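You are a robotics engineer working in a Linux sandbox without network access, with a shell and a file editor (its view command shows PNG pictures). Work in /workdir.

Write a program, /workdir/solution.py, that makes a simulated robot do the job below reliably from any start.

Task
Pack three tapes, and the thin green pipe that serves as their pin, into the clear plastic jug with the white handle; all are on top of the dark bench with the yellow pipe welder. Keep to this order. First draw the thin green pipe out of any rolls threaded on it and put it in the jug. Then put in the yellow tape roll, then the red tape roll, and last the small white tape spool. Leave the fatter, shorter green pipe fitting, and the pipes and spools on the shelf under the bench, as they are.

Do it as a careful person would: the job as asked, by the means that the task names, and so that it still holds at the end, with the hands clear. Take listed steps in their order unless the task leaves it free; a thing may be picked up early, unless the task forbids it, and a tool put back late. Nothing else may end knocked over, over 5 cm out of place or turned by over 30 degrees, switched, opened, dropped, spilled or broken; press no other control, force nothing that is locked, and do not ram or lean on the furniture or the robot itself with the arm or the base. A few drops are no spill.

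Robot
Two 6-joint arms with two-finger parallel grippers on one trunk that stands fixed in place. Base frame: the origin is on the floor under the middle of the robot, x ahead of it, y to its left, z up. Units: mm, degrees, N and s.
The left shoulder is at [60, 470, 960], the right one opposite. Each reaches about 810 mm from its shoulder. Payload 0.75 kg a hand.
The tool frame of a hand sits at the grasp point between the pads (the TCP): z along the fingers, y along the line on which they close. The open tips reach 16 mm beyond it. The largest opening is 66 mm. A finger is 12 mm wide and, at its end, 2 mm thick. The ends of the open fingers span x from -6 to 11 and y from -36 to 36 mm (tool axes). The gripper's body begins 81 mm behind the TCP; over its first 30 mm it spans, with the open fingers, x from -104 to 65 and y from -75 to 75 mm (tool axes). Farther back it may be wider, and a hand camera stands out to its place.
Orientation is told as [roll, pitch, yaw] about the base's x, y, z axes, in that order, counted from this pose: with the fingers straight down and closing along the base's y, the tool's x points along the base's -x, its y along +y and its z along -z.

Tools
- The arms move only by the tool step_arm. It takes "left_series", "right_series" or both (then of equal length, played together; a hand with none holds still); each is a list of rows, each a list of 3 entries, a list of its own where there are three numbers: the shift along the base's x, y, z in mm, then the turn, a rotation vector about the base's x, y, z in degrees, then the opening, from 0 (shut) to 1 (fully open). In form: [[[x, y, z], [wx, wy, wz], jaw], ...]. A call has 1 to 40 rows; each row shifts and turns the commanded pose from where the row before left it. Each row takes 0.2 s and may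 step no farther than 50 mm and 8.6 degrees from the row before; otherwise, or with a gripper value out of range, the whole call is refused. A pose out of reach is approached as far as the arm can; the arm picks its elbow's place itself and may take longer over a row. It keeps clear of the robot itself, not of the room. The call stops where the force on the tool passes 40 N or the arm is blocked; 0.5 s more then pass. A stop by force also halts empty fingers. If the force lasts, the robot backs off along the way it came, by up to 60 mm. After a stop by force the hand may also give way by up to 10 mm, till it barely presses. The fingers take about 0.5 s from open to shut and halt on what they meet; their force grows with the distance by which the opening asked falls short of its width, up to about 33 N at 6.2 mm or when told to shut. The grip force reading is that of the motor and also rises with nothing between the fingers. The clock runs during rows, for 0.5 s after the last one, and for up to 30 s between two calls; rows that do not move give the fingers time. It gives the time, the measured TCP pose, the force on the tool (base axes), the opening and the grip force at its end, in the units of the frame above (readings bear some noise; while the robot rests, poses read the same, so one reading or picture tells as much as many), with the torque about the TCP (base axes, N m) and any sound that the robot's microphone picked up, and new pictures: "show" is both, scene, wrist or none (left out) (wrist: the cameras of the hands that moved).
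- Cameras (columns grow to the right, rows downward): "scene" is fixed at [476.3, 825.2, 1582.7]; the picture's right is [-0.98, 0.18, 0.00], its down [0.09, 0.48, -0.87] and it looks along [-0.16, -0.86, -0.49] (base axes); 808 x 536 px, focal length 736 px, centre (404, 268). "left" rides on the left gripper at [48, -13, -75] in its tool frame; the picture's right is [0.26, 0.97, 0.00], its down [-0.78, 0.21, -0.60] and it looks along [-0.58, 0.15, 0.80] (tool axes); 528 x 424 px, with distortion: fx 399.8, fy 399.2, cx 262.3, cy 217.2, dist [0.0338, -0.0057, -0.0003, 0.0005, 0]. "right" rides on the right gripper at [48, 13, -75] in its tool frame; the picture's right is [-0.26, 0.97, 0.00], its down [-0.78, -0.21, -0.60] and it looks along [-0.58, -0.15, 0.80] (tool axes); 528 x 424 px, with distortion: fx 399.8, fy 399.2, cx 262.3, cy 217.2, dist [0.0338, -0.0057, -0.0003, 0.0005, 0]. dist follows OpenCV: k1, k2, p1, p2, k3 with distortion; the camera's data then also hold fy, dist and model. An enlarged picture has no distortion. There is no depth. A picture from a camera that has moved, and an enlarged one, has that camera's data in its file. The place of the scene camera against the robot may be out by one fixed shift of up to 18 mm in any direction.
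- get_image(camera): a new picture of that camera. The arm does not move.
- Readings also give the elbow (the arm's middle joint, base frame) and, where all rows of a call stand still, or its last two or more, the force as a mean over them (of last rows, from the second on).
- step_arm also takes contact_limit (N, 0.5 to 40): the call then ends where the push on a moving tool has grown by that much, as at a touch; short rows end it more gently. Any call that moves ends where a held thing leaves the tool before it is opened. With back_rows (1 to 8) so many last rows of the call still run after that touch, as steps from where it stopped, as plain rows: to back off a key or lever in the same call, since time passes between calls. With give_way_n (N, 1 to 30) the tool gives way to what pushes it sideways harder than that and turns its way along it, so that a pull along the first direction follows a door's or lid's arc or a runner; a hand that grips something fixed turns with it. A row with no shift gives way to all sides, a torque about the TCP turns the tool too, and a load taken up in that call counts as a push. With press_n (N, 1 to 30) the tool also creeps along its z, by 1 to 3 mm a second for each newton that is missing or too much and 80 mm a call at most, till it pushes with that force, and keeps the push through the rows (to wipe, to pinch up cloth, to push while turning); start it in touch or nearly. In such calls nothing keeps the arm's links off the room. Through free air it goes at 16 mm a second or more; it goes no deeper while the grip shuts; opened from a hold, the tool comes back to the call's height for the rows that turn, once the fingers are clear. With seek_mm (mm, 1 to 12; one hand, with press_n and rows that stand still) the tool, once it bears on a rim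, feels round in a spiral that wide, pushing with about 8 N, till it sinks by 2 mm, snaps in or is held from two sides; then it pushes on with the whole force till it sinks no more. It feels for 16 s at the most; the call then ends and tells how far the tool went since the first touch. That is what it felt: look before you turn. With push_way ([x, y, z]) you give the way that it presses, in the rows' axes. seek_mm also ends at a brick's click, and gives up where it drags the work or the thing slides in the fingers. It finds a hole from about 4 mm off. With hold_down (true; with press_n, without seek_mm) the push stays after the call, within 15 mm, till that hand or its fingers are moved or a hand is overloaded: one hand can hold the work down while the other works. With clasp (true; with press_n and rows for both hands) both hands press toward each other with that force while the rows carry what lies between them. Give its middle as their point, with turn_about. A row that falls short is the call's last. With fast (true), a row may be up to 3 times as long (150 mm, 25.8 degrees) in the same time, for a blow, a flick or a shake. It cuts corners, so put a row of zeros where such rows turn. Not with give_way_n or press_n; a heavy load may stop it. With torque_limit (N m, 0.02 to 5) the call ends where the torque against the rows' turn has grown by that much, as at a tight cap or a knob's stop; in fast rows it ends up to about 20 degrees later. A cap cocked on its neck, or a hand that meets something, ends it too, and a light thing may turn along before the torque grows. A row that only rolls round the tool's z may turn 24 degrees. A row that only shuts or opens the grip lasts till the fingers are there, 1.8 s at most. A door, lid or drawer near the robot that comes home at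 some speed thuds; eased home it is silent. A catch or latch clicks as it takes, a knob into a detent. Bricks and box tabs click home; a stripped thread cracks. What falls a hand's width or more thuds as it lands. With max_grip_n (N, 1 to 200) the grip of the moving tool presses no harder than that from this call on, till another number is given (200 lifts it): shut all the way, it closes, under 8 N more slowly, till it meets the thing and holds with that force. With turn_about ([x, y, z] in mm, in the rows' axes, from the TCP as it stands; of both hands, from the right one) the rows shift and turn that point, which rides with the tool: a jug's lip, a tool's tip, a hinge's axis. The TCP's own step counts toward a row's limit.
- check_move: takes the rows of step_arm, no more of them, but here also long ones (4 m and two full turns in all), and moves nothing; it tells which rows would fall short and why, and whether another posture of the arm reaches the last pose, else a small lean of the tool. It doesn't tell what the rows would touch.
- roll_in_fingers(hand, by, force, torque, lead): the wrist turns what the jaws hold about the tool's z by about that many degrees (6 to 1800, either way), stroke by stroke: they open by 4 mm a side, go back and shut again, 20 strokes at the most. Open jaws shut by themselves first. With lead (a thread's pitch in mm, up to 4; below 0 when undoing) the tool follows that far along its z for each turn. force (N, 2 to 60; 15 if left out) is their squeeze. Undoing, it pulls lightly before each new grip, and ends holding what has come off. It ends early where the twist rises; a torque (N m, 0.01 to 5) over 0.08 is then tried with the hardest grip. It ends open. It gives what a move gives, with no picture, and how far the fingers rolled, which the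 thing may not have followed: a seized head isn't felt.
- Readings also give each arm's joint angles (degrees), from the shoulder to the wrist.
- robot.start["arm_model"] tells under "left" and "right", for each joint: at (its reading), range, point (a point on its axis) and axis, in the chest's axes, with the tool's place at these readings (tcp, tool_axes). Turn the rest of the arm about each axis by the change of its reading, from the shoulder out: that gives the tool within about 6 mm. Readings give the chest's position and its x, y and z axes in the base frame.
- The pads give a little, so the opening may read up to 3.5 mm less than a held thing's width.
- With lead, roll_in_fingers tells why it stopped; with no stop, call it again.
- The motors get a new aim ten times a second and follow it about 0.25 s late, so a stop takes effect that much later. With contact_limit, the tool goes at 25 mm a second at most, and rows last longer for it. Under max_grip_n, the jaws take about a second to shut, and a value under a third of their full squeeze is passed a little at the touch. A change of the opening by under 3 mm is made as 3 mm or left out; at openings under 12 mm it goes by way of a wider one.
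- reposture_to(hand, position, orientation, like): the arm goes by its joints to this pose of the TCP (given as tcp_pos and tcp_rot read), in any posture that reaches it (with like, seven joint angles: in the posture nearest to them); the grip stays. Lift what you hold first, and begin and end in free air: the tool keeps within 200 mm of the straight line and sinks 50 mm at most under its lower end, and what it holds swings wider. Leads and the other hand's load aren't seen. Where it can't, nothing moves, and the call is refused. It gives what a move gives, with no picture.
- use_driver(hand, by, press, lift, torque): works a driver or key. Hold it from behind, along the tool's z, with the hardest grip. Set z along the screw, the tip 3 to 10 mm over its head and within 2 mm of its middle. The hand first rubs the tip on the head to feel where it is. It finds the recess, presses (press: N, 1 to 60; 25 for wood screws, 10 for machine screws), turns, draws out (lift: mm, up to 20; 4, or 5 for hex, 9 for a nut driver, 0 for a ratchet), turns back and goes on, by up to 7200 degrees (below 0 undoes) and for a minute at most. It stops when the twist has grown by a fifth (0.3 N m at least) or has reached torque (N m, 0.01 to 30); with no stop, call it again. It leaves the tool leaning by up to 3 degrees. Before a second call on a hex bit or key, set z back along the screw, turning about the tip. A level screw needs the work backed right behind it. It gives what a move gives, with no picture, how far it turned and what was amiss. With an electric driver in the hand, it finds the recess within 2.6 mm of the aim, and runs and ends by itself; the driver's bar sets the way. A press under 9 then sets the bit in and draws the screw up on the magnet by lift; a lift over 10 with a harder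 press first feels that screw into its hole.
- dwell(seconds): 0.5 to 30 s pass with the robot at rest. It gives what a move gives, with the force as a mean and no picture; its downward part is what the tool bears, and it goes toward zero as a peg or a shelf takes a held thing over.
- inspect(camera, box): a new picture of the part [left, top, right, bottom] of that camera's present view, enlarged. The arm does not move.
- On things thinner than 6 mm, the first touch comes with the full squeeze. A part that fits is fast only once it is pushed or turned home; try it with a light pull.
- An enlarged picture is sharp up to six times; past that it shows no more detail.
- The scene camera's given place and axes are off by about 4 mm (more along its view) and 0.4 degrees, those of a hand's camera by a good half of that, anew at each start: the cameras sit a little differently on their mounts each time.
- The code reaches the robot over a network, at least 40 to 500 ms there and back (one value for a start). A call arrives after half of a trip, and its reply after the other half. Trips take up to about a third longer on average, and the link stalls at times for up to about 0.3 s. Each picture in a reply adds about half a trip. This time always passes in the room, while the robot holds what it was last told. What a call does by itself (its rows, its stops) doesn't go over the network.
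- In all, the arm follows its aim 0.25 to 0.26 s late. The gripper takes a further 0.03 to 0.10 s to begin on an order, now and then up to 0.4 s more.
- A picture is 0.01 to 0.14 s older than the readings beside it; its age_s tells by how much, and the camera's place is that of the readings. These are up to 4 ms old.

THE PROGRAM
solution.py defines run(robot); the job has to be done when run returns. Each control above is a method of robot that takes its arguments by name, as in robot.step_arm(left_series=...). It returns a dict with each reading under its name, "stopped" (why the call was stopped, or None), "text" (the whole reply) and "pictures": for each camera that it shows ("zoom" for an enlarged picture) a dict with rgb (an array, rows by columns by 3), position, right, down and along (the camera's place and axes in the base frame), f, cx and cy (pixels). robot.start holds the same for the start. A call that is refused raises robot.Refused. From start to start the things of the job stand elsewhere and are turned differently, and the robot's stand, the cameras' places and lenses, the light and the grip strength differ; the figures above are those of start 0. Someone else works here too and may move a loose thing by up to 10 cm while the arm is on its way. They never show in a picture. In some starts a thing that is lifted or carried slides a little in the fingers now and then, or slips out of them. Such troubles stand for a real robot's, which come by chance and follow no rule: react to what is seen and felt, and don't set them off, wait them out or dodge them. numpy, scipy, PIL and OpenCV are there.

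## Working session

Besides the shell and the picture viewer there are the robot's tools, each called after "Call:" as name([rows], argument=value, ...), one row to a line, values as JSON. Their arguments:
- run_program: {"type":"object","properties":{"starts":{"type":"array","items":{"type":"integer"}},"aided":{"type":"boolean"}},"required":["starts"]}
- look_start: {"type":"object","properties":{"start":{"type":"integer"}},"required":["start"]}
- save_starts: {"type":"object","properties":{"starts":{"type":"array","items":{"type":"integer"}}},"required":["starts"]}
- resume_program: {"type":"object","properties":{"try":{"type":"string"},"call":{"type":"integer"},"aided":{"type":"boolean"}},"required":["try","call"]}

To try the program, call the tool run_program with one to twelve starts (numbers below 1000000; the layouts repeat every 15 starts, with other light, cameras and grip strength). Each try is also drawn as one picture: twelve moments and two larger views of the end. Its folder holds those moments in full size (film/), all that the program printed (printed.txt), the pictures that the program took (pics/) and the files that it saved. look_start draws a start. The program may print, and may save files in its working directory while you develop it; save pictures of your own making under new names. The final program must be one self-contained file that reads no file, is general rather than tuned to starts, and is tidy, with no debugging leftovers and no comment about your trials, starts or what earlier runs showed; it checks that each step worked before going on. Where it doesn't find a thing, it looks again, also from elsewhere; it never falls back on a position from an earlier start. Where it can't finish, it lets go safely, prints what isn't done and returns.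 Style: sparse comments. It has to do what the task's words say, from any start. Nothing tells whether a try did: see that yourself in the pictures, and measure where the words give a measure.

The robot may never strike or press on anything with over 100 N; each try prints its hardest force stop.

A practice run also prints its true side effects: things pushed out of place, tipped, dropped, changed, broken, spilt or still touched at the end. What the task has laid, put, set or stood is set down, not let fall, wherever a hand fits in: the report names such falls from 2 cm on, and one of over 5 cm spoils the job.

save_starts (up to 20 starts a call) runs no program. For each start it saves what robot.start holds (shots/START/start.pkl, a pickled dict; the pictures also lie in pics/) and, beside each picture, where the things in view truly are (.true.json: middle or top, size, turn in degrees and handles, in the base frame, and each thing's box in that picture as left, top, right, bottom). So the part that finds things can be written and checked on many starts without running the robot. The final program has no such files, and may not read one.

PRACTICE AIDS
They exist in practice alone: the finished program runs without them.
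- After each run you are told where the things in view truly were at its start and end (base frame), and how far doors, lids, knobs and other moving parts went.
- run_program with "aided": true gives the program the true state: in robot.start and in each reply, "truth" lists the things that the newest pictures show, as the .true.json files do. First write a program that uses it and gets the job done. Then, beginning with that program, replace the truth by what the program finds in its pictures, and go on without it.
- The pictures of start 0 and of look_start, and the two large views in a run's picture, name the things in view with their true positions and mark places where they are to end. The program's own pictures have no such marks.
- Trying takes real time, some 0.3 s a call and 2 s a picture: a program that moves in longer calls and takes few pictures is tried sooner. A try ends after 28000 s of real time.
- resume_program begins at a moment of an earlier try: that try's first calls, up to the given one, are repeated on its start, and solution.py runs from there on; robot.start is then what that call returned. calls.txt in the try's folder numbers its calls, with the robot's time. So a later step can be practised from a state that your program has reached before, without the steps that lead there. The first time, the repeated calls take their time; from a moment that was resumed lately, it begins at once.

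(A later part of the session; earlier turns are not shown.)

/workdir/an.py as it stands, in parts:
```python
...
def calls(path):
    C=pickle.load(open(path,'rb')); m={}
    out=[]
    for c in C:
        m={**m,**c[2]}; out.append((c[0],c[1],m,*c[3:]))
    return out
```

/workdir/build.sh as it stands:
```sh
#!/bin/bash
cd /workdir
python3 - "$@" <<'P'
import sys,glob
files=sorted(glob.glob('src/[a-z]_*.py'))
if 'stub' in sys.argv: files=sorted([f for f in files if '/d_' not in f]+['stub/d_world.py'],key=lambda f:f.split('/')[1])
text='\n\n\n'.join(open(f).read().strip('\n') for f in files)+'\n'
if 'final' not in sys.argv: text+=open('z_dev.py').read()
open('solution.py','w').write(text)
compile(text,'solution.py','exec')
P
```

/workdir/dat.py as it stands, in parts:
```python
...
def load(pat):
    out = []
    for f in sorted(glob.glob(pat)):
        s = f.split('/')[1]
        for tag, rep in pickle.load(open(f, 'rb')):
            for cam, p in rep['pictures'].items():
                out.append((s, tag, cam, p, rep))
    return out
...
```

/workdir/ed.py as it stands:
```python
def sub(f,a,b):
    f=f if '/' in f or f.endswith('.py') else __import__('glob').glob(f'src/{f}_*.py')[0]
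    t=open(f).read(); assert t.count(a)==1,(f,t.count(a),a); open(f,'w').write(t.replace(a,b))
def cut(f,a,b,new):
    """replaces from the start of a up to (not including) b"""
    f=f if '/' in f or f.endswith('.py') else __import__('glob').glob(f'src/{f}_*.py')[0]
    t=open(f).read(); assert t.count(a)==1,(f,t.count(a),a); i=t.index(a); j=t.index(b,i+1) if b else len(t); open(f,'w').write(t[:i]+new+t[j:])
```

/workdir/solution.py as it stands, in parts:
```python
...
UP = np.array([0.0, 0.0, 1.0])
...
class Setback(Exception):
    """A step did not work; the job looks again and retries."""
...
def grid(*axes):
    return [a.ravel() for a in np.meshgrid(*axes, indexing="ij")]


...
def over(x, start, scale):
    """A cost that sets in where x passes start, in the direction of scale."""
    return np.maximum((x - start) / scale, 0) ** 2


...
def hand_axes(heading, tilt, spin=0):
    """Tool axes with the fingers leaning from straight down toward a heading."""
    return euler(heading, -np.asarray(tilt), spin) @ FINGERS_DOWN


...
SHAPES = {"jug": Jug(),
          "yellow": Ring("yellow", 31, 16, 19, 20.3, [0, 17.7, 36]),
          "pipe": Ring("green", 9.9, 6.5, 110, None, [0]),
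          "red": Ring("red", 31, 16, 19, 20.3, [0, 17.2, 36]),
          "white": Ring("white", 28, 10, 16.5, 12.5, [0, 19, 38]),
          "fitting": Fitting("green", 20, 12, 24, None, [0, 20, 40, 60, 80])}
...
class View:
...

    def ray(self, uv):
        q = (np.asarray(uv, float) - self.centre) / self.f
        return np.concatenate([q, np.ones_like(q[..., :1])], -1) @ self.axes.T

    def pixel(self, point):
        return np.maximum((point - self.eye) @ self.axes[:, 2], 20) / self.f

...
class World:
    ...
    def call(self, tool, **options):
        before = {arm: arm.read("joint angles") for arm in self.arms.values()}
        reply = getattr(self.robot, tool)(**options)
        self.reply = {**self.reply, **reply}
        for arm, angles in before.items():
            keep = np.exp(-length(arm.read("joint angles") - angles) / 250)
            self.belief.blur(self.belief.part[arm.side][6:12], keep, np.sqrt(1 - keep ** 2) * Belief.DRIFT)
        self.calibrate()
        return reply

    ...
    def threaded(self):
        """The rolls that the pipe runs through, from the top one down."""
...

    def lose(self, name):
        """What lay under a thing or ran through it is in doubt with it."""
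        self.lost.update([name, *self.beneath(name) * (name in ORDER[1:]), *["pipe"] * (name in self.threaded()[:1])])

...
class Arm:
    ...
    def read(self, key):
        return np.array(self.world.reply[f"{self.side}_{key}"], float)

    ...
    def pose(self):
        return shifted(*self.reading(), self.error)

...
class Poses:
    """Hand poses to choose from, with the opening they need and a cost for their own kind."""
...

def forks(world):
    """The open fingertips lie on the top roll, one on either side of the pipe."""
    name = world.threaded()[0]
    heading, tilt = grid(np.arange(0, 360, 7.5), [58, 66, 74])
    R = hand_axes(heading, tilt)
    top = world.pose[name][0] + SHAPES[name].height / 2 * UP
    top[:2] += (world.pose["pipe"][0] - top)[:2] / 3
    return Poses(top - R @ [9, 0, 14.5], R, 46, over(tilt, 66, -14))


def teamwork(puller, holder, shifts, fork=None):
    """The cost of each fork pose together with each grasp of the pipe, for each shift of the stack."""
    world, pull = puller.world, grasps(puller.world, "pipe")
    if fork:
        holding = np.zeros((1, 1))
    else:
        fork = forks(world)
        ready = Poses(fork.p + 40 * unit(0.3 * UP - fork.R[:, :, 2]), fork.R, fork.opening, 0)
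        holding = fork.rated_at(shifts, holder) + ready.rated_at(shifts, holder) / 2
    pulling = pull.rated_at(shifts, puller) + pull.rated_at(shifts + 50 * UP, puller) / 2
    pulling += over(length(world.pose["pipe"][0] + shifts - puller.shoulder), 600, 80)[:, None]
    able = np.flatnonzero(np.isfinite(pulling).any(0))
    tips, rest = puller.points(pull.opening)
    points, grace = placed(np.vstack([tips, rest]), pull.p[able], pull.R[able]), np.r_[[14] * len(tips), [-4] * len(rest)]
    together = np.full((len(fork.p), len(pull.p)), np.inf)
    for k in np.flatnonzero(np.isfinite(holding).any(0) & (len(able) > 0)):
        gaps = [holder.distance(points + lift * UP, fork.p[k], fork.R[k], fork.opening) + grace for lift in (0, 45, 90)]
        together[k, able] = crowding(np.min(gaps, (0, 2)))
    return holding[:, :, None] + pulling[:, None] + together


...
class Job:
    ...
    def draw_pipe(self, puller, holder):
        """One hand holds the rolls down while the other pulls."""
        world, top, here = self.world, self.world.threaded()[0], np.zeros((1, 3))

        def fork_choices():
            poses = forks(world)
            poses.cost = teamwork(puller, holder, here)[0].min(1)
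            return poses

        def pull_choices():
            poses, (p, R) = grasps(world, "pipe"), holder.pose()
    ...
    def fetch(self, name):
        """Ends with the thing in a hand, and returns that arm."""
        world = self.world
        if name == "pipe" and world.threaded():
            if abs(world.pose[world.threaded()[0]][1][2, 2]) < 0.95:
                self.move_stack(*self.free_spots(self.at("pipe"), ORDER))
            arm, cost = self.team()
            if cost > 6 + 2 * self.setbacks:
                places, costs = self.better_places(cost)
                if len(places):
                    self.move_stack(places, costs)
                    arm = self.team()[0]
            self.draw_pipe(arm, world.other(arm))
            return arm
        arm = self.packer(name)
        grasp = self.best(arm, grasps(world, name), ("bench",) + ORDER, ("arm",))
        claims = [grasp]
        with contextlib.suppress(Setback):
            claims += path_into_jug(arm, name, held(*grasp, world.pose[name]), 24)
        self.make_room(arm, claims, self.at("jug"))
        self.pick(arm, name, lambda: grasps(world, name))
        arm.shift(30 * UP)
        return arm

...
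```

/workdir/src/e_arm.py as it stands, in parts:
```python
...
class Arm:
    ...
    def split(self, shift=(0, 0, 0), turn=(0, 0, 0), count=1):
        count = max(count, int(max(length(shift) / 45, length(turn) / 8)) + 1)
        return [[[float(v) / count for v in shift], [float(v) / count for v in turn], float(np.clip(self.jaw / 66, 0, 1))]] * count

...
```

Call:
run_program(starts=[110,112,113,114,66,69,77,124], aided=true)

```text
start 110: the program ran to its end; ended at 95 s after 73 calls; force stops 0; side effects: nipple is still touched; picture: runs/025_start110/film.png
truly, at the start (base frame, mm): short water pipe middle [488.0, -140.0, 915.0], turned -90.0 degrees; plastic jug middle [461.0, 33.0, 935.0], turned 8.0 degrees; insulating tape middle [490.0, -140.0, 904.0], turned 90.0 degrees; insulating tape middle [490.0, -140.0, 885.0], turned 90.0 degrees; thread tape middle [488.0, -140.0, 868.0], turned 90.0 degrees; pipe socket fitting middle [538.0, -300.0, 908.0], turned -90.0 degrees
truly, at the end (base frame, mm): short water pipe middle [444.0, -242.0, 1009.0], turned -101.0 degrees; plastic jug middle [461.0, 33.0, 935.0], turned 8.0 degrees; insulating tape middle [445.0, -171.0, 904.0], turned 78.0 degrees; insulating tape middle [446.0, -173.0, 885.0], turned 78.0 degrees; thread tape middle [444.0, -172.0, 868.0], turned 78.0 degrees; pipe socket fitting middle [538.0, -300.0, 908.0], turned -90.0 degrees; pipe welder switch middle [600.0, 75.0, 903.0], turned to -0.0 degrees (shut 0.0, open 50.0); plumbing rag middle [462.0, -499.0, 869.0], its own corners [[461.0, -448.0, 861.0], [458.0, -454.0, 862.0], [437.0, -464.0, 861.0], [425.0, -457.0, 861.0]], 28% lying open; pipe welder middle [658.0, -50.0, 906.0], turned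 -90.0 degrees
truly, parts that move: pipe welder switch turns from 0 (shut) to 50 (open) degrees: -0 at the start, -0 to -0 on the way, -0 at the end

start 112: the program ran to its end; ended at 85 s after 52 calls; force stops 0; side effects: nipple is still touched; picture: runs/025_start112/film.png
truly, at the start (base frame, mm): short water pipe middle [488.0, -140.0, 915.0], turned -90.0 degrees; plastic jug middle [483.0, 160.0, 935.0], turned 66.0 degrees; insulating tape middle [490.0, -140.0, 904.0], turned 90.0 degrees; insulating tape middle [490.0, -140.0, 885.0], turned 90.0 degrees; thread tape middle [488.0, -140.0, 868.0], turned 90.0 degrees; pipe socket fitting middle [538.0, -300.0, 908.0], turned -90.0 degrees
truly, at the end (base frame, mm): short water pipe middle [501.0, -199.0, 1005.0], turned -92.0 degrees; plastic jug middle [483.0, 160.0, 935.0], turned 66.0 degrees; insulating tape middle [491.0, -140.0, 904.0], turned 91.0 degrees; insulating tape middle [491.0, -140.0, 885.0], turned 91.0 degrees; thread tape middle [490.0, -140.0, 868.0], turned 90.0 degrees; pipe socket fitting middle [538.0, -300.0, 908.0], turned -90.0 degrees; pipe welder middle [658.0, -50.0, 906.0], turned -90.0 degrees; pipe welder switch middle [600.0, 75.0, 903.0], turned to -0.0 degrees (shut 0.0, open 50.0); plumbing rag middle [462.0, -499.0, 869.0], its own corners [[461.0, -448.0, 861.0], [458.0, -454.0, 862.0], [437.0, -464.0, 861.0], [425.0, -457.0, 861.0]], 28% lying open
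truly, parts that move: pipe welder switch turns from 0 (shut) to 50 (open) degrees: -0 at the start, -0 to -0 on the way, -0 at the end

start 113: the program ran to its end; ended at 77 s after 53 calls; force stops 0; side effects: nipple is still touched; picture: runs/025_start113/film.png
truly, at the start (base frame, mm): short water pipe middle [388.0, -140.0, 915.0], turned -90.0 degrees; plastic jug middle [370.0, 59.0, 935.0], turned 95.0 degrees; insulating tape middle [390.0, -140.0, 904.0], turned 90.0 degrees; insulating tape middle [390.0, -140.0, 885.0], turned 90.0 degrees; thread tape middle [388.0, -140.0, 868.0], turned 90.0 degrees; pipe socket fitting middle [438.0, -300.0, 908.0], turned -90.0 degrees; plumbing rag middle [362.0, -499.0, 869.0], its own corners [[361.0, -448.0, 861.0], [358.0, -454.0, 862.0], [337.0, -464.0, 861.0], [325.0, -457.0, 861.0]], 28% lying open
truly, at the end (base frame, mm): short water pipe middle [421.0, -193.0, 1013.0], turned -94.0 degrees; plastic jug middle [370.0, 59.0, 935.0], turned 95.0 degrees; insulating tape middle [391.0, -140.0, 904.0], turned 90.0 degrees; insulating tape middle [391.0, -140.0, 885.0], turned 90.0 degrees; thread tape middle [390.0, -140.0, 868.0], turned 90.0 degrees; pipe socket fitting middle [438.0, -300.0, 908.0], turned -90.0 degrees; pipe welder middle [558.0, -50.0, 906.0], turned -90.0 degrees; pipe welder switch middle [500.0, 75.0, 903.0], turned to -0.0 degrees (shut 0.0, open 50.0); plumbing rag middle [362.0, -499.0, 869.0], its own corners [[361.0, -448.0, 861.0], [358.0, -454.0, 862.0], [337.0, -464.0, 861.0], [325.0, -457.0, 861.0]], 28% lying open; tile wedges drawer middle [683.0, -300.0, 1400.0], slid to 0.0 (shut 0.0, open 179.0)
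truly, parts that move: pipe welder switch turns from 0 (shut) to 50 (open) degrees: -0 at the start, -0 to -0 on the way, -0 at the end; tile wedges drawer slides from 0 (shut) to 179 (open) mm: 0 at the start, 0 to 0 on the way, 0 at the end

start 114: the program ran to its end; ended at 62 s after 45 calls; force stops 0; side effects: nipple is still touched; picture: runs/025_start114/film.png
truly, at the start (base frame, mm): short water pipe middle [388.0, -140.0, 915.0], turned -90.0 degrees; plastic jug middle [377.0, 113.0, 935.0], turned 56.0 degrees; insulating tape middle [390.0, -140.0, 904.0], turned 90.0 degrees; insulating tape middle [390.0, -140.0, 885.0], turned 90.0 degrees; thread tape middle [388.0, -140.0, 868.0], turned 90.0 degrees; pipe socket fitting middle [438.0, -300.0, 908.0], turned -90.0 degrees; pipe welder middle [558.0, -50.0, 906.0], turned -90.0 degrees; pipe welder switch middle [500.0, 75.0, 903.0], turned to -0.0 degrees (shut 0.0, open 50.0); hose seals drawer middle [683.0, -100.0, 1400.0], slid to 0.0 (shut 0.0, open 179.0); tile wedges drawer middle [683.0, -300.0, 1400.0], slid to 0.0 (shut 0.0, open 179.0)
truly, at the end (base frame, mm): short water pipe middle [389.0, -201.0, 1010.0], turned -89.0 degrees; plastic jug middle [377.0, 113.0, 935.0], turned 56.0 degrees; insulating tape middle [390.0, -140.0, 904.0], turned 89.0 degrees; insulating tape middle [390.0, -140.0, 885.0], turned 89.0 degrees; thread tape middle [389.0, -140.0, 868.0], turned 90.0 degrees; pipe socket fitting middle [438.0, -300.0, 908.0], turned -90.0 degrees; pipe welder switch middle [500.0, 75.0, 903.0], turned to -0.0 degrees (shut 0.0, open 50.0); pipe welder middle [558.0, -50.0, 906.0], turned -90.0 degrees; plumbing rag middle [362.0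, -499.0, 869.0], its own corners [[361.0, -448.0, 861.0], [358.0, -454.0, 862.0], [337.0, -464.0, 861.0], [325.0, -457.0, 861.0]], 28% lying open
truly, parts that move: pipe welder switch turns from 0 (shut) to 50 (open) degrees: -0 at the start, -0 to -0 on the way, -0 at the end; hose seals drawer slides from 0 (shut) to 179 (open) mm: 0 at the start, 0 to 0 on the way, 0 at the end; tile wedges drawer slides from 0 (shut) to 179 (open) mm: 0 at the start, 0 to 0 on the way, 0 at the end

start 66: the program ran to its end; ended at 91 s after 65 calls; force stops 0; side effects: nipple is still touched; picture: runs/025_start66/film.png
truly, at the start (base frame, mm): short water pipe middle [338.0, -140.0, 915.0], turned -90.0 degrees; plastic jug middle [335.0, 30.0, 935.0], turned 144.0 degrees; insulating tape middle [340.0, -140.0, 904.0], turned 90.0 degrees; insulating tape middle [340.0, -140.0, 885.0], turned 90.0 degrees; thread tape middle [338.0, -140.0, 868.0], turned 90.0 degrees; pipe socket fitting middle [388.0, -300.0, 908.0], turned -90.0 degrees; plumbing rag middle [312.0, -499.0, 869.0], its own corners [[311.0, -448.0, 861.0], [308.0, -454.0, 862.0], [287.0, -464.0, 861.0], [275.0, -457.0, 861.0]], 28% lying open; tile wedges drawer middle [633.0, -300.0, 1400.0], slid to 0.0 (shut 0.0, open 179.0); hose seals drawer middle [633.0, -100.0, 1400.0], slid to 0.0 (shut 0.0, open 179.0)
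truly, at the end (base frame, mm): short water pipe middle [374.0, -190.0, 1011.0], turned -90.0 degrees; plastic jug middle [335.0, 30.0, 935.0], turned 144.0 degrees; insulating tape middle [344.0, -137.0, 904.0], turned 84.0 degrees; insulating tape middle [344.0, -137.0, 885.0], turned 84.0 degrees; thread tape middle [342.0, -137.0, 868.0], turned 84.0 degrees; pipe socket fitting middle [388.0, -300.0, 908.0], turned -90.0 degrees; pipe welder middle [508.0, -50.0, 906.0], turned -90.0 degrees; pipe welder switch middle [450.0, 75.0, 903.0], turned to -0.0 degrees (shut 0.0, open 50.0); plumbing rag middle [312.0, -499.0, 869.0], its own corners [[311.0, -448.0, 861.0], [308.0, -454.0, 862.0], [287.0, -464.0, 861.0], [275.0, -457.0, 861.0]], 28% lying open; hose seals drawer middle [633.0, -100.0, 1400.0], slid to 0.0 (shut 0.0, open 179.0); tile wedges drawer middle [633.0, -300.0, 1400.0], slid to 0.0 (shut 0.0, open 179.0)
truly, parts that move: tile wedges drawer slides from 0 (shut) to 179 (open) mm: 0 at the start, 0 to 0 on the way, 0 at the end; hose seals drawer slides from 0 (shut) to 179 (open) mm: 0 at the start, 0 to 0 on the way, 0 at the end; pipe welder switch turns from 0 (shut) to 50 (open) degrees: -0 at the start, -0 to -0 on the way, -0 at the end; test pump lever turns from 0 (shut) to 26 (open) degrees: -0 at the start, -0 to -0 on the way, -0 at the end

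start 69: the program ran to its end; ended at 67 s after 47 calls; force stops 0; side effects: nipple is still touched; picture: runs/025_start69/film.png
truly, at the start (base frame, mm): short water pipe middle [388.0, -140.0, 915.0], turned -90.0 degrees; plastic jug middle [377.0, 113.0, 935.0], turned 56.0 degrees; insulating tape middle [390.0, -140.0, 904.0], turned 90.0 degrees; insulating tape middle [390.0, -140.0, 885.0], turned 90.0 degrees; thread tape middle [388.0, -140.0, 868.0], turned 90.0 degrees; pipe socket fitting middle [438.0, -300.0, 908.0], turned -90.0 degrees; plumbing rag middle [362.0, -499.0, 869.0], its own corners [[361.0, -448.0, 861.0], [358.0, -454.0, 862.0], [337.0, -464.0, 861.0], [325.0, -457.0, 861.0]], 28% lying open
truly, at the end (base frame, mm): short water pipe middle [390.0, -205.0, 1011.0], turned -92.0 degrees; plastic jug middle [377.0, 113.0, 935.0], turned 56.0 degrees; insulating tape middle [390.0, -140.0, 904.0], turned 91.0 degrees; insulating tape middle [390.0, -140.0, 885.0], turned 91.0 degrees; thread tape middle [388.0, -140.0, 868.0], turned 90.0 degrees; pipe socket fitting middle [438.0, -300.0, 908.0], turned -90.0 degrees; pipe welder switch middle [500.0, 75.0, 903.0], turned to -0.0 degrees (shut 0.0, open 50.0); pipe welder middle [558.0, -50.0, 906.0], turned -90.0 degrees; plumbing rag middle [362.0, -499.0, 869.0], its own corners [[361.0, -448.0, 861.0], [358.0, -454.0, 862.0], [337.0, -464.0, 861.0], [325.0, -457.0, 861.0]], 28% lying open
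truly, parts that move: pipe welder switch turns from 0 (shut) to 50 (open) degrees: -0 at the start, -0 to -0 on the way, -0 at the end

start 77: the program ran to its end; ended at 84 s after 59 calls; force stops 0; side effects: nipple is still touched; picture: runs/025_start77/film.png
truly, at the start (base frame, mm): short water pipe middle [438.0, -140.0, 915.0], turned -90.0 degrees; plastic jug middle [437.0, 53.0, 935.0], turned 156.0 degrees; insulating tape middle [440.0, -140.0, 904.0], turned 90.0 degrees; insulating tape middle [440.0, -140.0, 885.0], turned 90.0 degrees; thread tape middle [438.0, -140.0, 868.0], turned 90.0 degrees; pipe socket fitting middle [488.0, -300.0, 908.0], turned -90.0 degrees
truly, at the end (base frame, mm): short water pipe middle [467.0, -197.0, 1013.0], turned -93.0 degrees; plastic jug middle [437.0, 53.0, 935.0], turned 156.0 degrees; insulating tape middle [440.0, -145.0, 904.0], turned 91.0 degrees; insulating tape middle [440.0, -144.0, 885.0], turned 90.0 degrees; thread tape middle [439.0, -142.0, 868.0], turned 89.0 degrees; pipe socket fitting middle [488.0, -300.0, 908.0], turned -90.0 degrees; pipe welder middle [608.0, -50.0, 906.0], turned -90.0 degrees; pipe welder switch middle [550.0, 75.0, 903.0], turned to -0.0 degrees (shut 0.0, open 50.0); plumbing rag middle [412.0, -499.0, 869.0], its own corners [[411.0, -448.0, 861.0], [408.0, -454.0, 862.0], [387.0, -464.0, 861.0], [375.0, -457.0, 861.0]], 28% lying open; hose seals drawer middle [733.0, -100.0, 1400.0], slid to 0.0 (shut 0.0, open 179.0)
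truly, parts that move: pipe welder switch turns from 0 (shut) to 50 (open) degrees: -0 at the start, -0 to -0 on the way, -0 at the end; hose seals drawer slides from 0 (shut) to 179 (open) mm: 0 at the start, 0 to 0 on the way, 0 at the end

start 124: the program ran to its end; ended at 207 s after 141 calls; force stops 0; side effects: nipple is still touched; picture: runs/025_start124/film.png
truly, at the start (base frame, mm): short water pipe middle [438.0, -190.0, 915.0], turned -90.0 degrees; plastic jug middle [437.0, -55.0, 935.0], turned 94.0 degrees; insulating tape middle [440.0, -190.0, 904.0], turned 90.0 degrees; insulating tape middle [440.0, -190.0, 885.0], turned 90.0 degrees; thread tape middle [438.0, -190.0, 868.0], turned 90.0 degrees; pipe socket fitting middle [488.0, -350.0, 908.0], turned -90.0 degrees
truly, at the end (base frame, mm): short water pipe middle [461.0, 145.0, 1012.0], turned -101.0 degrees; plastic jug middle [437.0, -55.0, 935.0], turned 94.0 degrees; insulating tape middle [433.0, 83.0, 904.0], turned 80.0 degrees; insulating tape middle [433.0, 87.0, 885.0], turned 80.0 degrees; thread tape middle [431.0, 87.0, 868.0], turned 80.0 degrees; pipe welder switch middle [550.0, 25.0, 903.0], turned to -0.0 degrees (shut 0.0, open 50.0); pipe welder middle [608.0, -100.0, 906.0], turned -90.0 degrees; pipe welder cord middle [747.0, 106.0, 877.0]; pipe socket fitting middle [488.0, -350.0, 908.0], turned -90.0 degrees; pipe welder plug middle [873.0, 130.0, 970.0], turned -90.0 degrees
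truly, parts that move: pipe welder switch turns from 0 (shut) to 50 (open) degrees: -0 at the start, -0 to -0 on the way, -0 at the end; test pump lever turns from 0 (shut) to 26 (open) degrees: -0 at the start, -0 to -0 on the way, -0 at the end
```

```bash
cd /workdir; python3 tmp/fk3.py 025; grep -c SETBACK runs/025*/log.txt; grep "SETBACK\|^move_stack\|^draw_pipe\|^find" runs/025_start124/log.txt runs/025_start66/log.txt runs/025_start77/log.txt | cut -c1-150
```

```text
025_start124.0 r off out  -1.3 along   0.9 y-p  4.3 w 37 tilt  0 swing out   0 along   0 lever    0 F 24 n 11 
025_start110.0 l off out   0.8 along   1.0 y-p  1.4 w 37 tilt  2 swing out   0 along   0 lever   -6 F 28 n 11 
025_start113.0 l off out   1.1 along  -1.4 y-p  0.7 w 37 tilt  0 swing out  -1 along  -1 lever   -1 F 26 n 11 
025_start66.0 l off out   2.8 along  -0.2 y-p  0.4 w 37 tilt  2 swing out  -1 along  -3 lever   -4 F 25 n 10 
025_start69.0 l off out   4.3 along  -3.0 y-p  2.6 w 37 tilt  3 swing out  -3 along  -2 lever   -6 F 20 n 8 
025_start112.0 l off out   6.1 along  -0.9 y-p  0.7 w 37 tilt  3 swing out  -2 along  -2 lever   -1 F 28 n 12 
025_start114.0 l off out   7.0 along  -2.3 y-p  1.7 w 37 tilt  3 swing out  -3 along  -0 lever   17 F 15 n 6 
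025_start77.0 l off out   7.5 along  -1.8 y-p  1.0 w 37 tilt  2 swing out  -0 along  -2 lever   23 F 27 n 13 
runs/025_start110/log.txt:0
runs/025_start112/log.txt:0
runs/025_start113/log.txt:0
runs/025_start114/log.txt:0
runs/025_start124/log.txt:9
runs/025_start66/log.txt:4
runs/025_start69/log.txt:0
runs/025_start77/log.txt:0
runs/025_start124/log.txt:find yellow
runs/025_start124/log.txt:find jug
runs/025_start124/log.txt:move_stack [[429.2 154.5 914.1]].. [10.7 10.7 10.8 10.8 11.1 14.1]
runs/025_start124/log.txt:SETBACK in travel the right hand lost what it held
runs/025_start124/log.txt:SETBACK in set_down the right hand lost what it held
runs/025_start124/log.txt:SETBACK in move_stack the right hand lost what it held
runs/025_start124/log.txt:find jug
runs/025_start124/log.txt:find yellow
runs/025_start124/log.txt:find pipe
runs/025_start124/log.txt:move_stack [[426.7 110.9 914.2]].. [10.6 10.6 10.6 10.7 11.5 15.7]
runs/025_start124/log.txt:SETBACK in travel the right hand lost what it held
runs/025_start124/log.txt:SETBACK in set_down the right hand lost what it held
runs/025_start124/log.txt:SETBACK in move_stack the right hand lost what it held
runs/025_start124/log.txt:find jug
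runs/025_start124/log.txt:find yellow
runs/025_start124/log.txt:find pipe
runs/025_start124/log.txt:move_stack [[427.8 151.4 914.8]].. [10.7 10.7 10.8 10.9 11.4 15.5]
runs/025_start124/log.txt:SETBACK in travel the right hand lost what it held
runs/025_start124/log.txt:SETBACK in set_down the right hand lost what it held
runs/025_start124/log.txt:SETBACK in move_stack the right hand lost what it held
runs/025_start124/log.txt:find jug
runs/025_start124/log.txt:find yellow
runs/025_start124/log.txt:find pipe
runs/025_start124/log.txt:move_stack [[427.8 151.4 915.1]].. [10.9 10.9 11.  11.1 11.5 15.3]
runs/025_start124/log.txt:draw_pipe left right
runs/025_start66/log.txt:find yellow
runs/025_start66/log.txt:find jug
runs/025_start66/log.txt:draw_pipe right left
runs/025_start66/log.txt:SETBACK in check the jug one has been moved
runs/025_start66/log.txt:SETBACK in travel the jug one has been moved
runs/025_start66/log.txt:SETBACK in approach the jug one has been moved
runs/025_start66/log.txt:SETBACK in draw_pipe the jug one has been moved
runs/025_start66/log.txt:find jug
runs/025_start66/log.txt:find yellow
runs/025_start66/log.txt:find pipe
runs/025_start66/log.txt:draw_pipe right left
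runs/025_start77/log.txt:find yellow
runs/025_start77/log.txt:find jug
runs/025_start77/log.txt:draw_pipe right left
```

```bash
cd /workdir; grep -B14 -A1 "SETBACK in travel" runs/025_start124/log.txt | cut -c1-230 | grep -v "^settle\|^approach"
```

```text
     saw y434,-186,904/0 p433,-186,914/0 lost f b859 err [-5.3  3.9 -4.8 -2.6 -1.6  1.9]
    15 r 25.0 3 [  2.3   5.5 -10.6] -> [ 435.1 -199.4  980.3] [  3.9 -46.8  55.2] F [-10.  -6.   1.] w 38.0 
    16 r 26.0 2 [  2.3   5.1 -10.5] -> [ 437.6 -194.   971.7] [  3.9 -47.   55.3] F [-5. -5.  3.] w 38.0 
 => approach None
    17 r 27.2 2 [0. 0. 0.] -> [ 437.3 -193.8  971.5] [  4.3 -46.9  54.9] F [-11.  -4.  -0.] w 18.6 
    18 r 28.2 2 [-1.3 -0.3 34.2] -> [ 437.4 -194.   990.7] [  4.2 -47.   54.9] F [ 1.  0. -7.] w 13.2 
set_down right [[429.2 154.5 914.1]].. [10.7 10.7 10.8 10.8 11.1 14.1]
    19 get_image {'camera': 'right'} P430,-193,915/1 J437,-55,935/0 T431,-190,905/0 T432,-190,886/0 W430,-192,868/0
     saw j432,-73,934/0 p425,-189,930/1* lost f b859 err [-5.4  3.3 -4.8 -2.6 -1.7  1.9] p[41.4  5.7 36.8]/45 y[42.  -1.5 46.4]/45 r[55.  -1.  59.8]/45 w[68.4  0.3 71.8]/45
clear_way right [434.6 115.6 991.5] R(66,45) (bench)
travel right [434.6 115.6 991.5] R(66,45) (bench)
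    20 r 30.8 6 [-30.6 -66.5  99.1] -> [ 436.7 -193.9  996.7] [  3.9 -47.7  55.4] F [-2.  1. -0.] w 0.0 stopped in row 1 (right hand): the held thing left the tool; the commanded pose is now the measured one
SETBACK in travel the right hand lost what it held
SETBACK in set_down the right hand lost what it held
--
 => approach None
    38 r 57.6 2 [0. 0. 0.] -> [ 429.5 -197.1  970. ] [  5.2 -46.4  54.4] F [-11.  -6.   1.] w 18.4 
    39 r 58.6 2 [-1.3 -0.3 33.9] -> [ 430.1 -197.9  987.2] [  4.7 -46.3  54.6] F [ -0.   0. -10.] w 18.4 
set_down right [[426.7 110.9 914.2]].. [10.6 10.6 10.6 10.7 11.5 15.7]
    40 get_image {'camera': 'right'} P428,-191,933/1 J437,-55,935/0 T432,-190,922/1 T433,-190,903/1 W428,-190,886/1
     saw j434,-73,935/0 p424,-187,932/1* y428,-188,922/1 lost  b859 err [-5.   2.5 -4.6 -2.7 -2.1  1.9] p[31.   4.1 40.1]/43 y[37.6  0.6 47.4]/45 r[51.8 -1.3 61.2]/45 w[65.9 -0.4 72.2]/45
clear_way right [427.5 124.2 986.9] R(59,43) (bench)
watch left [434.3 -73.9 935.1] 0 (([427.5 124.2 986.9] R(59,43)) ([ 424.7  119.  1026.6] R(59,46)) ([ 420.8  111.9 1065.8] R(59,48)) ([ 415.6  102.9 1104.4] R(59,50)) ([ 409.1   92.  1142.1] R(59,52)) ([ 401.6   79.3 1178.9] R(59,
travel left [ 183.4   45.6 1132.7] R(-25,24) jaw=66
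    41 l 62.8 10 [ -90.7 -120.2   -1.2] -> [ 188.9   35.4 1132.4] [  0.2 -26.4 -26.2] F [ -2.  18. -13.] w 66.0 
travel right [427.5 124.2 986.9] R(59,43) (bench)
    42 r 65.7 7 [-39.3 -78.  112.9] -> [ 416.6 -236.8 1058.5] [  6.2 -48.4  54.6] F [-2.  0.  0.] w 0.0 stopped in row 4 (right hand): the held thing left the tool; the commanded pose is now the measured one
SETBACK in travel the right hand lost what it held
SETBACK in set_down the right hand lost what it held
--
 => approach None
    58 r 92.2 2 [0. 0. 0.] -> [ 408.2 -225.2  965.8] [  3.1 -44.1   9.3] F [-3. -2.  3.] w 18.4 
    59 r 93.3 2 [-1.1 -0.1 32.5] -> [ 407.3 -224.7  984. ] [  3.6 -43.9   9.3] F [  0.   1. -10.] w 18.4 
set_down right [[427.8 151.4 914.8]].. [10.7 10.7 10.8 10.9 11.4 15.5]
    60 get_image {'camera': 'right'} P408,-213,936/1 J437,-55,935/0 T408,-216,924/1 T408,-211,905/1 W407,-213,888/1
     saw p408,-212,934/1* y406,-215,924/0 lost  b860 err [-3.   7.7  1.5 -1.3 -1.5  3.2] p[32.1  2.6 39.7]/46 y[41.8 -0.1 45. ]/45 r[56.7 -2.3 56.8]/45 w[69.7 -1.  69.9]/45
clear_way right [423.4 105.9 987.5] R(30,46) (bench)
watch left [435.8 -75.3 935.5] 0 (([423.4 105.9 987.5] R(30,46)) ([ 425.   109.1 1029.6] R(33,50)) ([ 425.3  109.8 1072.5] R(35,54)) ([ 424.4  107.8 1115.7] R(37,58)) ([ 428.8   88.5 1145.5] R(37,59)) ([ 437.1   52.4 1160. ] R(34,
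travel left [ 245.5  200.8 1173.3] R(-55,23) jaw=66
    61 l 96.0 4 [-34.3  43.3  37.9] -> [ 253.4  194.3 1179.1] [  0.9 -26.2 -55.7] F [ 7. -8.  7.] w 66.0 
travel right [423.4 105.9 987.5] R(30,46) (bench)
    62 r 98.5 14 [ 17.4  64.1 196.3] -> [ 426.7 -219.6 1063.9] [  2.2 -45.8   7.9] F [2. 1. 2.] w 0.0 stopped in row 5 (right hand): the held thing left the tool; the commanded pose is now the measured one
SETBACK in travel the right hand lost what it held
SETBACK in set_down the right hand lost what it held
```

```bash
cd /workdir; for s in 112 114 77; do awk '/^draw_pipe/{f=1} f{print} /^pick right/{if(f)exit}' runs/025_start$s/log.txt | awk '/^approach/{g=1} g{print}' | grep -v "^check" | tail -11 | cut -c1-190; echo; done
```

```text
    16 get_image {'camera': 'left'} P488,-140,915/0 J483,160,935/0 T490,-140,904/0 T490,-140,885/0 W488,-140,868/0
     saw y491,-138,903/0 p490,-138,914/0 lost f b859 err [ 4.8  5.6 -1.1 -1.2  1.9  1.8]
    17 l 33.4 3 [ 5.4 -7.4 -9.4] -> [ 476.8 -131.6  937.3] [  4.6 -58.7 -50.6] F [-12.  22.   2.] w 46.1 
settle left [ 486.9 -132.   928.8] R(-45,58) 2 2
    18 l 34.8 2 [ 5.3 -5.7 -7.5] -> [ 480.4 -138.6  931.6] [  4.4 -58.4 -50.6] F [-12.  23.   1.] w 46.1 
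    19 l 35.9 1 [ 1.7  1.2 -1.6] -> [ 482.7 -137.6  931.6] [  4.7 -58.4 -50.7] F [-11.  20.   3.] w 46.1 
 => approach None
    20 l 37.3 2 [0. 0. 0.] -> [ 483.5 -137.9  931.7] [  4.6 -58.6 -50.9] F [-3.  2.  5.] w 37.0 
bear left [-0. -0. -8.] ([ 488.2 -132.4  930.5] R(-45,58))
    21 l 38.6 2 [ -3.1   5.5 -31.6] -> [ 484.7 -136.4  930.3] [  6.6 -58.5 -52.9] F [  5. -10.  14.] w 37.1 
pick right pipe pull_choices (arm)

    14 l 26.7 5 [ 38.1  -8.5 -26. ] -> [ 375.1 -113.9  946.8] [ -0.6 -57.2 -35.9] F [-6. 17.  2.] w 45.9 
    15 get_image {'camera': 'left'} P388,-140,915/0 J377,113,935/0 T390,-140,904/0 T390,-140,885/0 W388,-140,868/0
     saw y377,-139,910/0 p376,-139,921/0 lost f b866 err [-16.5  -7.5   8.3  -0.6  -0.9  -1.7]
    16 l 28.5 3 [  8.6  -5.7 -12.1] -> [ 383.2 -121.1  934.3] [  0.1 -56.9 -36.1] F [-6. 17.  1.] w 45.9 
settle left [ 373.4 -132.3  935.6] R(-37,58) 2 2
    17 l 29.4 2 [ 6.9 -3.2 -7.2] -> [ 390.1 -124.1  927.4] [ -0.3 -56.9 -35.3] F [-8. 17.  3.] w 45.9 
 => approach None
    18 l 30.6 2 [0. 0. 0.] -> [ 390.4 -124.3  927.5] [ -0.2 -56.9 -35.3] F [-6. 14.  4.] w 37.0 
bear left [-0. -0. -8.] ([ 373.8 -132.3  935.9] R(-37,57))
    19 l 31.5 2 [ -2.8   7.2 -26.8] -> [ 392.9 -122.1  925.6] [  2.9 -57.3 -38.7] F [  4. -14.  14.] w 37.3 
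pick right pipe pull_choices (arm)

    18 l 31.5 2 [ -6.4  -8.  -10.5] -> [ 415.4 -136.   954.3] [ -9.5 -58.6 -27.5] F [-4. 10.  4.] w 45.9 
    19 get_image {'camera': 'left'} P438,-140,915/0 J437,53,935/0 T440,-140,904/0 T440,-140,885/0 W438,-140,868/0
     saw y440,-150,901/0 lost  b857 err [ 5.5 -0.7 -9.2  4.2 -2.6 -2.1]
    20 l 33.8 3 [  9.7  -1.9 -11. ] -> [ 421.1 -139.4  941.1] [ -9.2 -58.1 -27.9] F [-9. 23.  1.] w 45.9 
settle left [ 433.7 -145.3  926.4] R(-37,58) 2 2
    21 l 34.9 2 [ 7.2 -5.3 -5.4] -> [ 428.  -144.3  936.7] [ -9.1 -58.2 -27.7] F [-10.  24.   2.] w 45.9 
 => approach None
    22 l 36.0 2 [0. 0. 0.] -> [ 428.8 -144.8  936.9] [ -9.4 -58.  -27.1] F [-1.  0.  3.] w 37.0 
bear left [-0. -0. -8.] ([ 434.1 -145.1  927.5] R(-37,57))
    23 l 37.1 2 [ -2.6   6.  -29.4] -> [ 428.9 -144.9  935.8] [ -9.2 -58.1 -27.4] F [  7. -18.  13.] w 37.0 
pick right pipe pull_choices (arm)
```

```bash
cd /workdir; for f in runs/0{15,16,17,18,19,20,21,22,23,25}*/log.txt; do n=$(grep -c "left the tool" $f); m=$(grep -c "^move_stack" $f); if [ $n -gt 0 ] || [ $m -gt 0 ]; then echo "$f lost $n moves $m $(grep -A1 'left the tool' $f | grep SETBACK | awk '{print $3}' | tr '\n' ' ')"; fi; done; python3 - <<'E'
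import pickle
C=pickle.load(open('runs/025_start124/calls.pkl','rb'))
for k in (17,18,20,38,39,42,58,59,62):
    r=C[k][2]; print(k,r['right_grasp_force'],r['right_gripper_width'],r['text'][:0],[ (t['name'][:5],t['centre'],t.get('tilt')) for t in r.get('truth',[]) if t['name'] in('short water pipe',)], [l for l in r['text'].split('\n') if 'sound' in l.lower() or 'thud' in l])
E
```

```text
runs/015_start32/log.txt lost 0 moves 1 
runs/015_start34/log.txt lost 0 moves 1 
runs/015_start35/log.txt lost 0 moves 1 
runs/015_start43/log.txt lost 0 moves 1 
runs/015_start44/log.txt lost 0 moves 2 
runs/016_start44/log.txt lost 0 moves 1 
runs/016_start49/log.txt lost 0 moves 1 
runs/016_start50/log.txt lost 0 moves 1 
runs/016_start58/log.txt lost 0 moves 1 
runs/017_start44/log.txt lost 0 moves 1 
runs/017_start49/log.txt lost 0 moves 1 
runs/017_start74/log.txt lost 0 moves 1 
runs/018_start75/log.txt lost 1 moves 0 travel 
runs/019_start103/log.txt lost 0 moves 2 
runs/019_start104/log.txt lost 0 moves 2 
runs/019_start94/log.txt lost 0 moves 2 
runs/019_start95/log.txt lost 0 moves 2 
runs/020_start109/log.txt lost 0 moves 1 
runs/020_start118/log.txt lost 0 moves 2 
runs/020_start124/log.txt lost 0 moves 1 
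runs/020_start133/log.txt lost 0 moves 1 
runs/021_start109/log.txt lost 0 moves 1 
runs/021_start118/log.txt lost 0 moves 1 
runs/021_start124/log.txt lost 0 moves 1 
runs/021_start139/log.txt lost 0 moves 1 
runs/021_start154/log.txt lost 0 moves 1 
runs/021_start169/log.txt lost 0 moves 1 
runs/022_start124/log.txt lost 0 moves 1 
runs/022_start139/log.txt lost 0 moves 1 
runs/022_start148/log.txt lost 0 moves 1 
runs/022_start184/log.txt lost 0 moves 1 
runs/022_start35/log.txt lost 0 moves 1 
runs/023_start110/log.txt lost 2 moves 1 pull pull 
runs/023_start113/log.txt lost 1 moves 0 pull 
runs/025_start110/log.txt lost 0 moves 1 
runs/025_start124/log.txt lost 3 moves 4 travel travel travel 
17 33.2 18.6  [('short', [435.0, -188.0, 916.0], 2)] []
18 0.1 13.2  [('short', [431.0, -191.0, 916.0], 3)] []
20 25.7 0.0  [('short', [430.0, -192.0, 915.0], 1)] []
38 33.1 18.4  [('short', [427.0, -190.0, 915.0], 1)] []
39 33.2 18.4  [('short', [428.0, -191.0, 933.0], 1)] []
42 26.0 0.0  [('short', [408.0, -217.0, 916.0], 1)] []
58 33.0 18.4  [('short', [409.0, -214.0, 917.0], 1)] []
59 32.3 18.4  [('short', [408.0, -213.0, 936.0], 1)] []
62 25.7 0.0  [('short', [478.0, -223.0, 916.0], 0)] []
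```

```bash
cd /workdir; for s in 114 77; do awk '{print} /^pick right/{exit}' runs/025_start$s/log.txt | grep "saw\|^approach\|^travel left" | cut -c1-150; echo; done
```

```text
     saw y372,-135,914/1* p376,-129,918/0 r372,-134,896/0* w370,-134,878/0* lost fj b863 err [ 1.6 -1.3  0.  -1.6 -1.7  2. ]
travel left [ 237.8  251.6 1146.9] R(-50,14) jaw=66
     saw j359,104,935/0 lost f b861 err [ 4.   4.5  0.1  1.5 -1.3  0.1]
approach left (yellow pipe) fork_choices
travel left [ 339.  -105.6  974.7] R(-37,58) jaw=46
     saw y373,-136,912/0 p373,-134,921/0 r373,-135,893/0 w372,-134,875/0 lost f b867 err [-2.9  3.  -0.1 -1.4 -2.2  1.6]
     saw y373,-136,912/0 p373,-135,921/0 r374,-135,893/0 w372,-135,875/0 lost f b867 err [-3.2  3.2 -0.1 -1.5 -2.2  1.6]
     saw y377,-138,911/0 p375,-138,921/0 lost f b866 err [-16.4  -6.7   7.9  -0.6  -0.9  -1.3]
     saw y377,-139,910/0 p376,-139,921/0 lost f b866 err [-16.5  -7.5   8.3  -0.6  -0.9  -1.7]

     saw y446,-159,895/1* p451,-153,899/0 r446,-160,877/0* w444,-160,859/0* f475,-315,944/1* lost j b845 err [ 0.4  0.4  0.1  0.5  0.2 -0.5]
travel left [ 302.2  211.3 1109.5] R(-46,23) jaw=66
     saw y446,-160,897/2* j453,34,926/2* lost j b846 err [-8.9 -0.9 -4.6  1.6  1.5 -2.2]
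travel left [ 266.1   95.4 1126.8] R(-17,14) jaw=66
     saw j454,39,931/0 lost  b856 err [-5.  -0.2 -3.5  2.4 -0.4 -3.3]
approach left (yellow pipe) fork_choices
travel left [ 410.7 -131.4  957.2] R(-37,58) jaw=46
     saw y446,-156,899/0 p445,-153,909/0 lost  b855 err [ 4.  -4.3  1.7  0.7 -0.8  0.9]
     saw y446,-156,899/0 p445,-153,909/0 lost  b855 err [ 4.5 -5.1  1.9  0.9 -0.6  0.8]
     saw y441,-150,901/0 p439,-149,912/0 lost  b856 err [ 4.9 -0.6 -9.2  4.1 -2.5 -2.1]
     saw y440,-150,901/0 lost  b857 err [ 5.5 -0.7 -9.2  4.2 -2.6 -2.1]
```

```bash
cd /workdir; python3 - <<'E'
import sys; sys.path.insert(0,'/workdir')
from ed import *
cut('f','def forks(','def teamwork','''def forks(world):
    """The open fingertips lie on the top roll, one on either side of the pipe."""
    name = world.top_roll()
    heading, tilt = grid(np.arange(0, 360, 7.5), [58, 66, 74])
    R = hand_axes(heading, tilt)
    top = world.pose[name][0] + SHAPES[name].height / 2 * UP
    return Poses(top - R @ [9, 0, 14.5], R, 46, over(tilt, 66, -14))


''')
sub('d','''    def lose(self''','''    def top_roll(self):
        for name in self.threaded():
            return name
        raise Setback("the pipe is not seen in any roll")

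    def lose(self''')
sub('g','self.world, self.world.threaded()[0], np.zeros','self.world, self.world.top_roll(), np.zeros')
sub('g','world.pose[world.threaded()[0]][1]','world.pose[world.top_roll()][1]')
cut('c','    def ray(self','    def pixel','')
sub('d','''        reply = getattr(self.robot, tool)(**options)
''','''        try:
            reply = getattr(self.robot, tool)(**options)
        except self.robot.Refused as refusal:
            raise Setback(str(refusal)) from refusal
''')
E
./build.sh final; python3 - <<'E'
import ast,re
src=open('/workdir/solution.py').read(); t=ast.parse(src)
names=[n.name for n in ast.walk(t) if isinstance(n,(ast.FunctionDef,ast.ClassDef))]
for n in set(names):
    if len(re.findall(r'\b'+n+r'\b',src))<2: print('unused',n)
attrs=set(re.findall(r'self\.(\w+)',src))
for a in attrs:
    if len(re.findall(r'\.'+a+r'\b',src))<2 and a not in names: print('attr once',a)
L=src.split('\n'); print(len(L),'lines; docstrings',sum(bool(ast.get_docstring(n)) for n in ast.walk(t) if isinstance(n,(ast.FunctionDef,ast.ClassDef))),'of',len(names),'; >120:',sum(len(l)>120 for l in L),'>130:',sum(len(l)>130 for l in L))
E
python3 -m pyflakes solution.py 2>&1 | head; grep -n "Refused\|class Fake" -A6 rp.py | head -20; ./build.sh
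```

```text
attr once STIFFNESS
attr once REACH
1641 lines; docstrings 97 of 195 ; >120: 37 >130: 9
python3.13: No module named pyflakes
6:class Fake:
7-    def __init__(s,start): s.start=start
8-    def get_image(s,camera): return {**s.rep,'pictures':{camera:s.pic}}
9-def err(w,n,T):
10-    p,R=w.pose[n]; e=p-T[n][0]; return f"{n[0]}({e[0]:.0f},{e[1]:.0f},{e[2]:.0f}|{angle_between(R[:,2]*np.sign(R[2,2]),UP):.0f}/{T[n][2]:.0f})"+('' if n in w.resting else '*')
11-if __name__=='__main__':
12-  for run in sys.argv[1:]:
```

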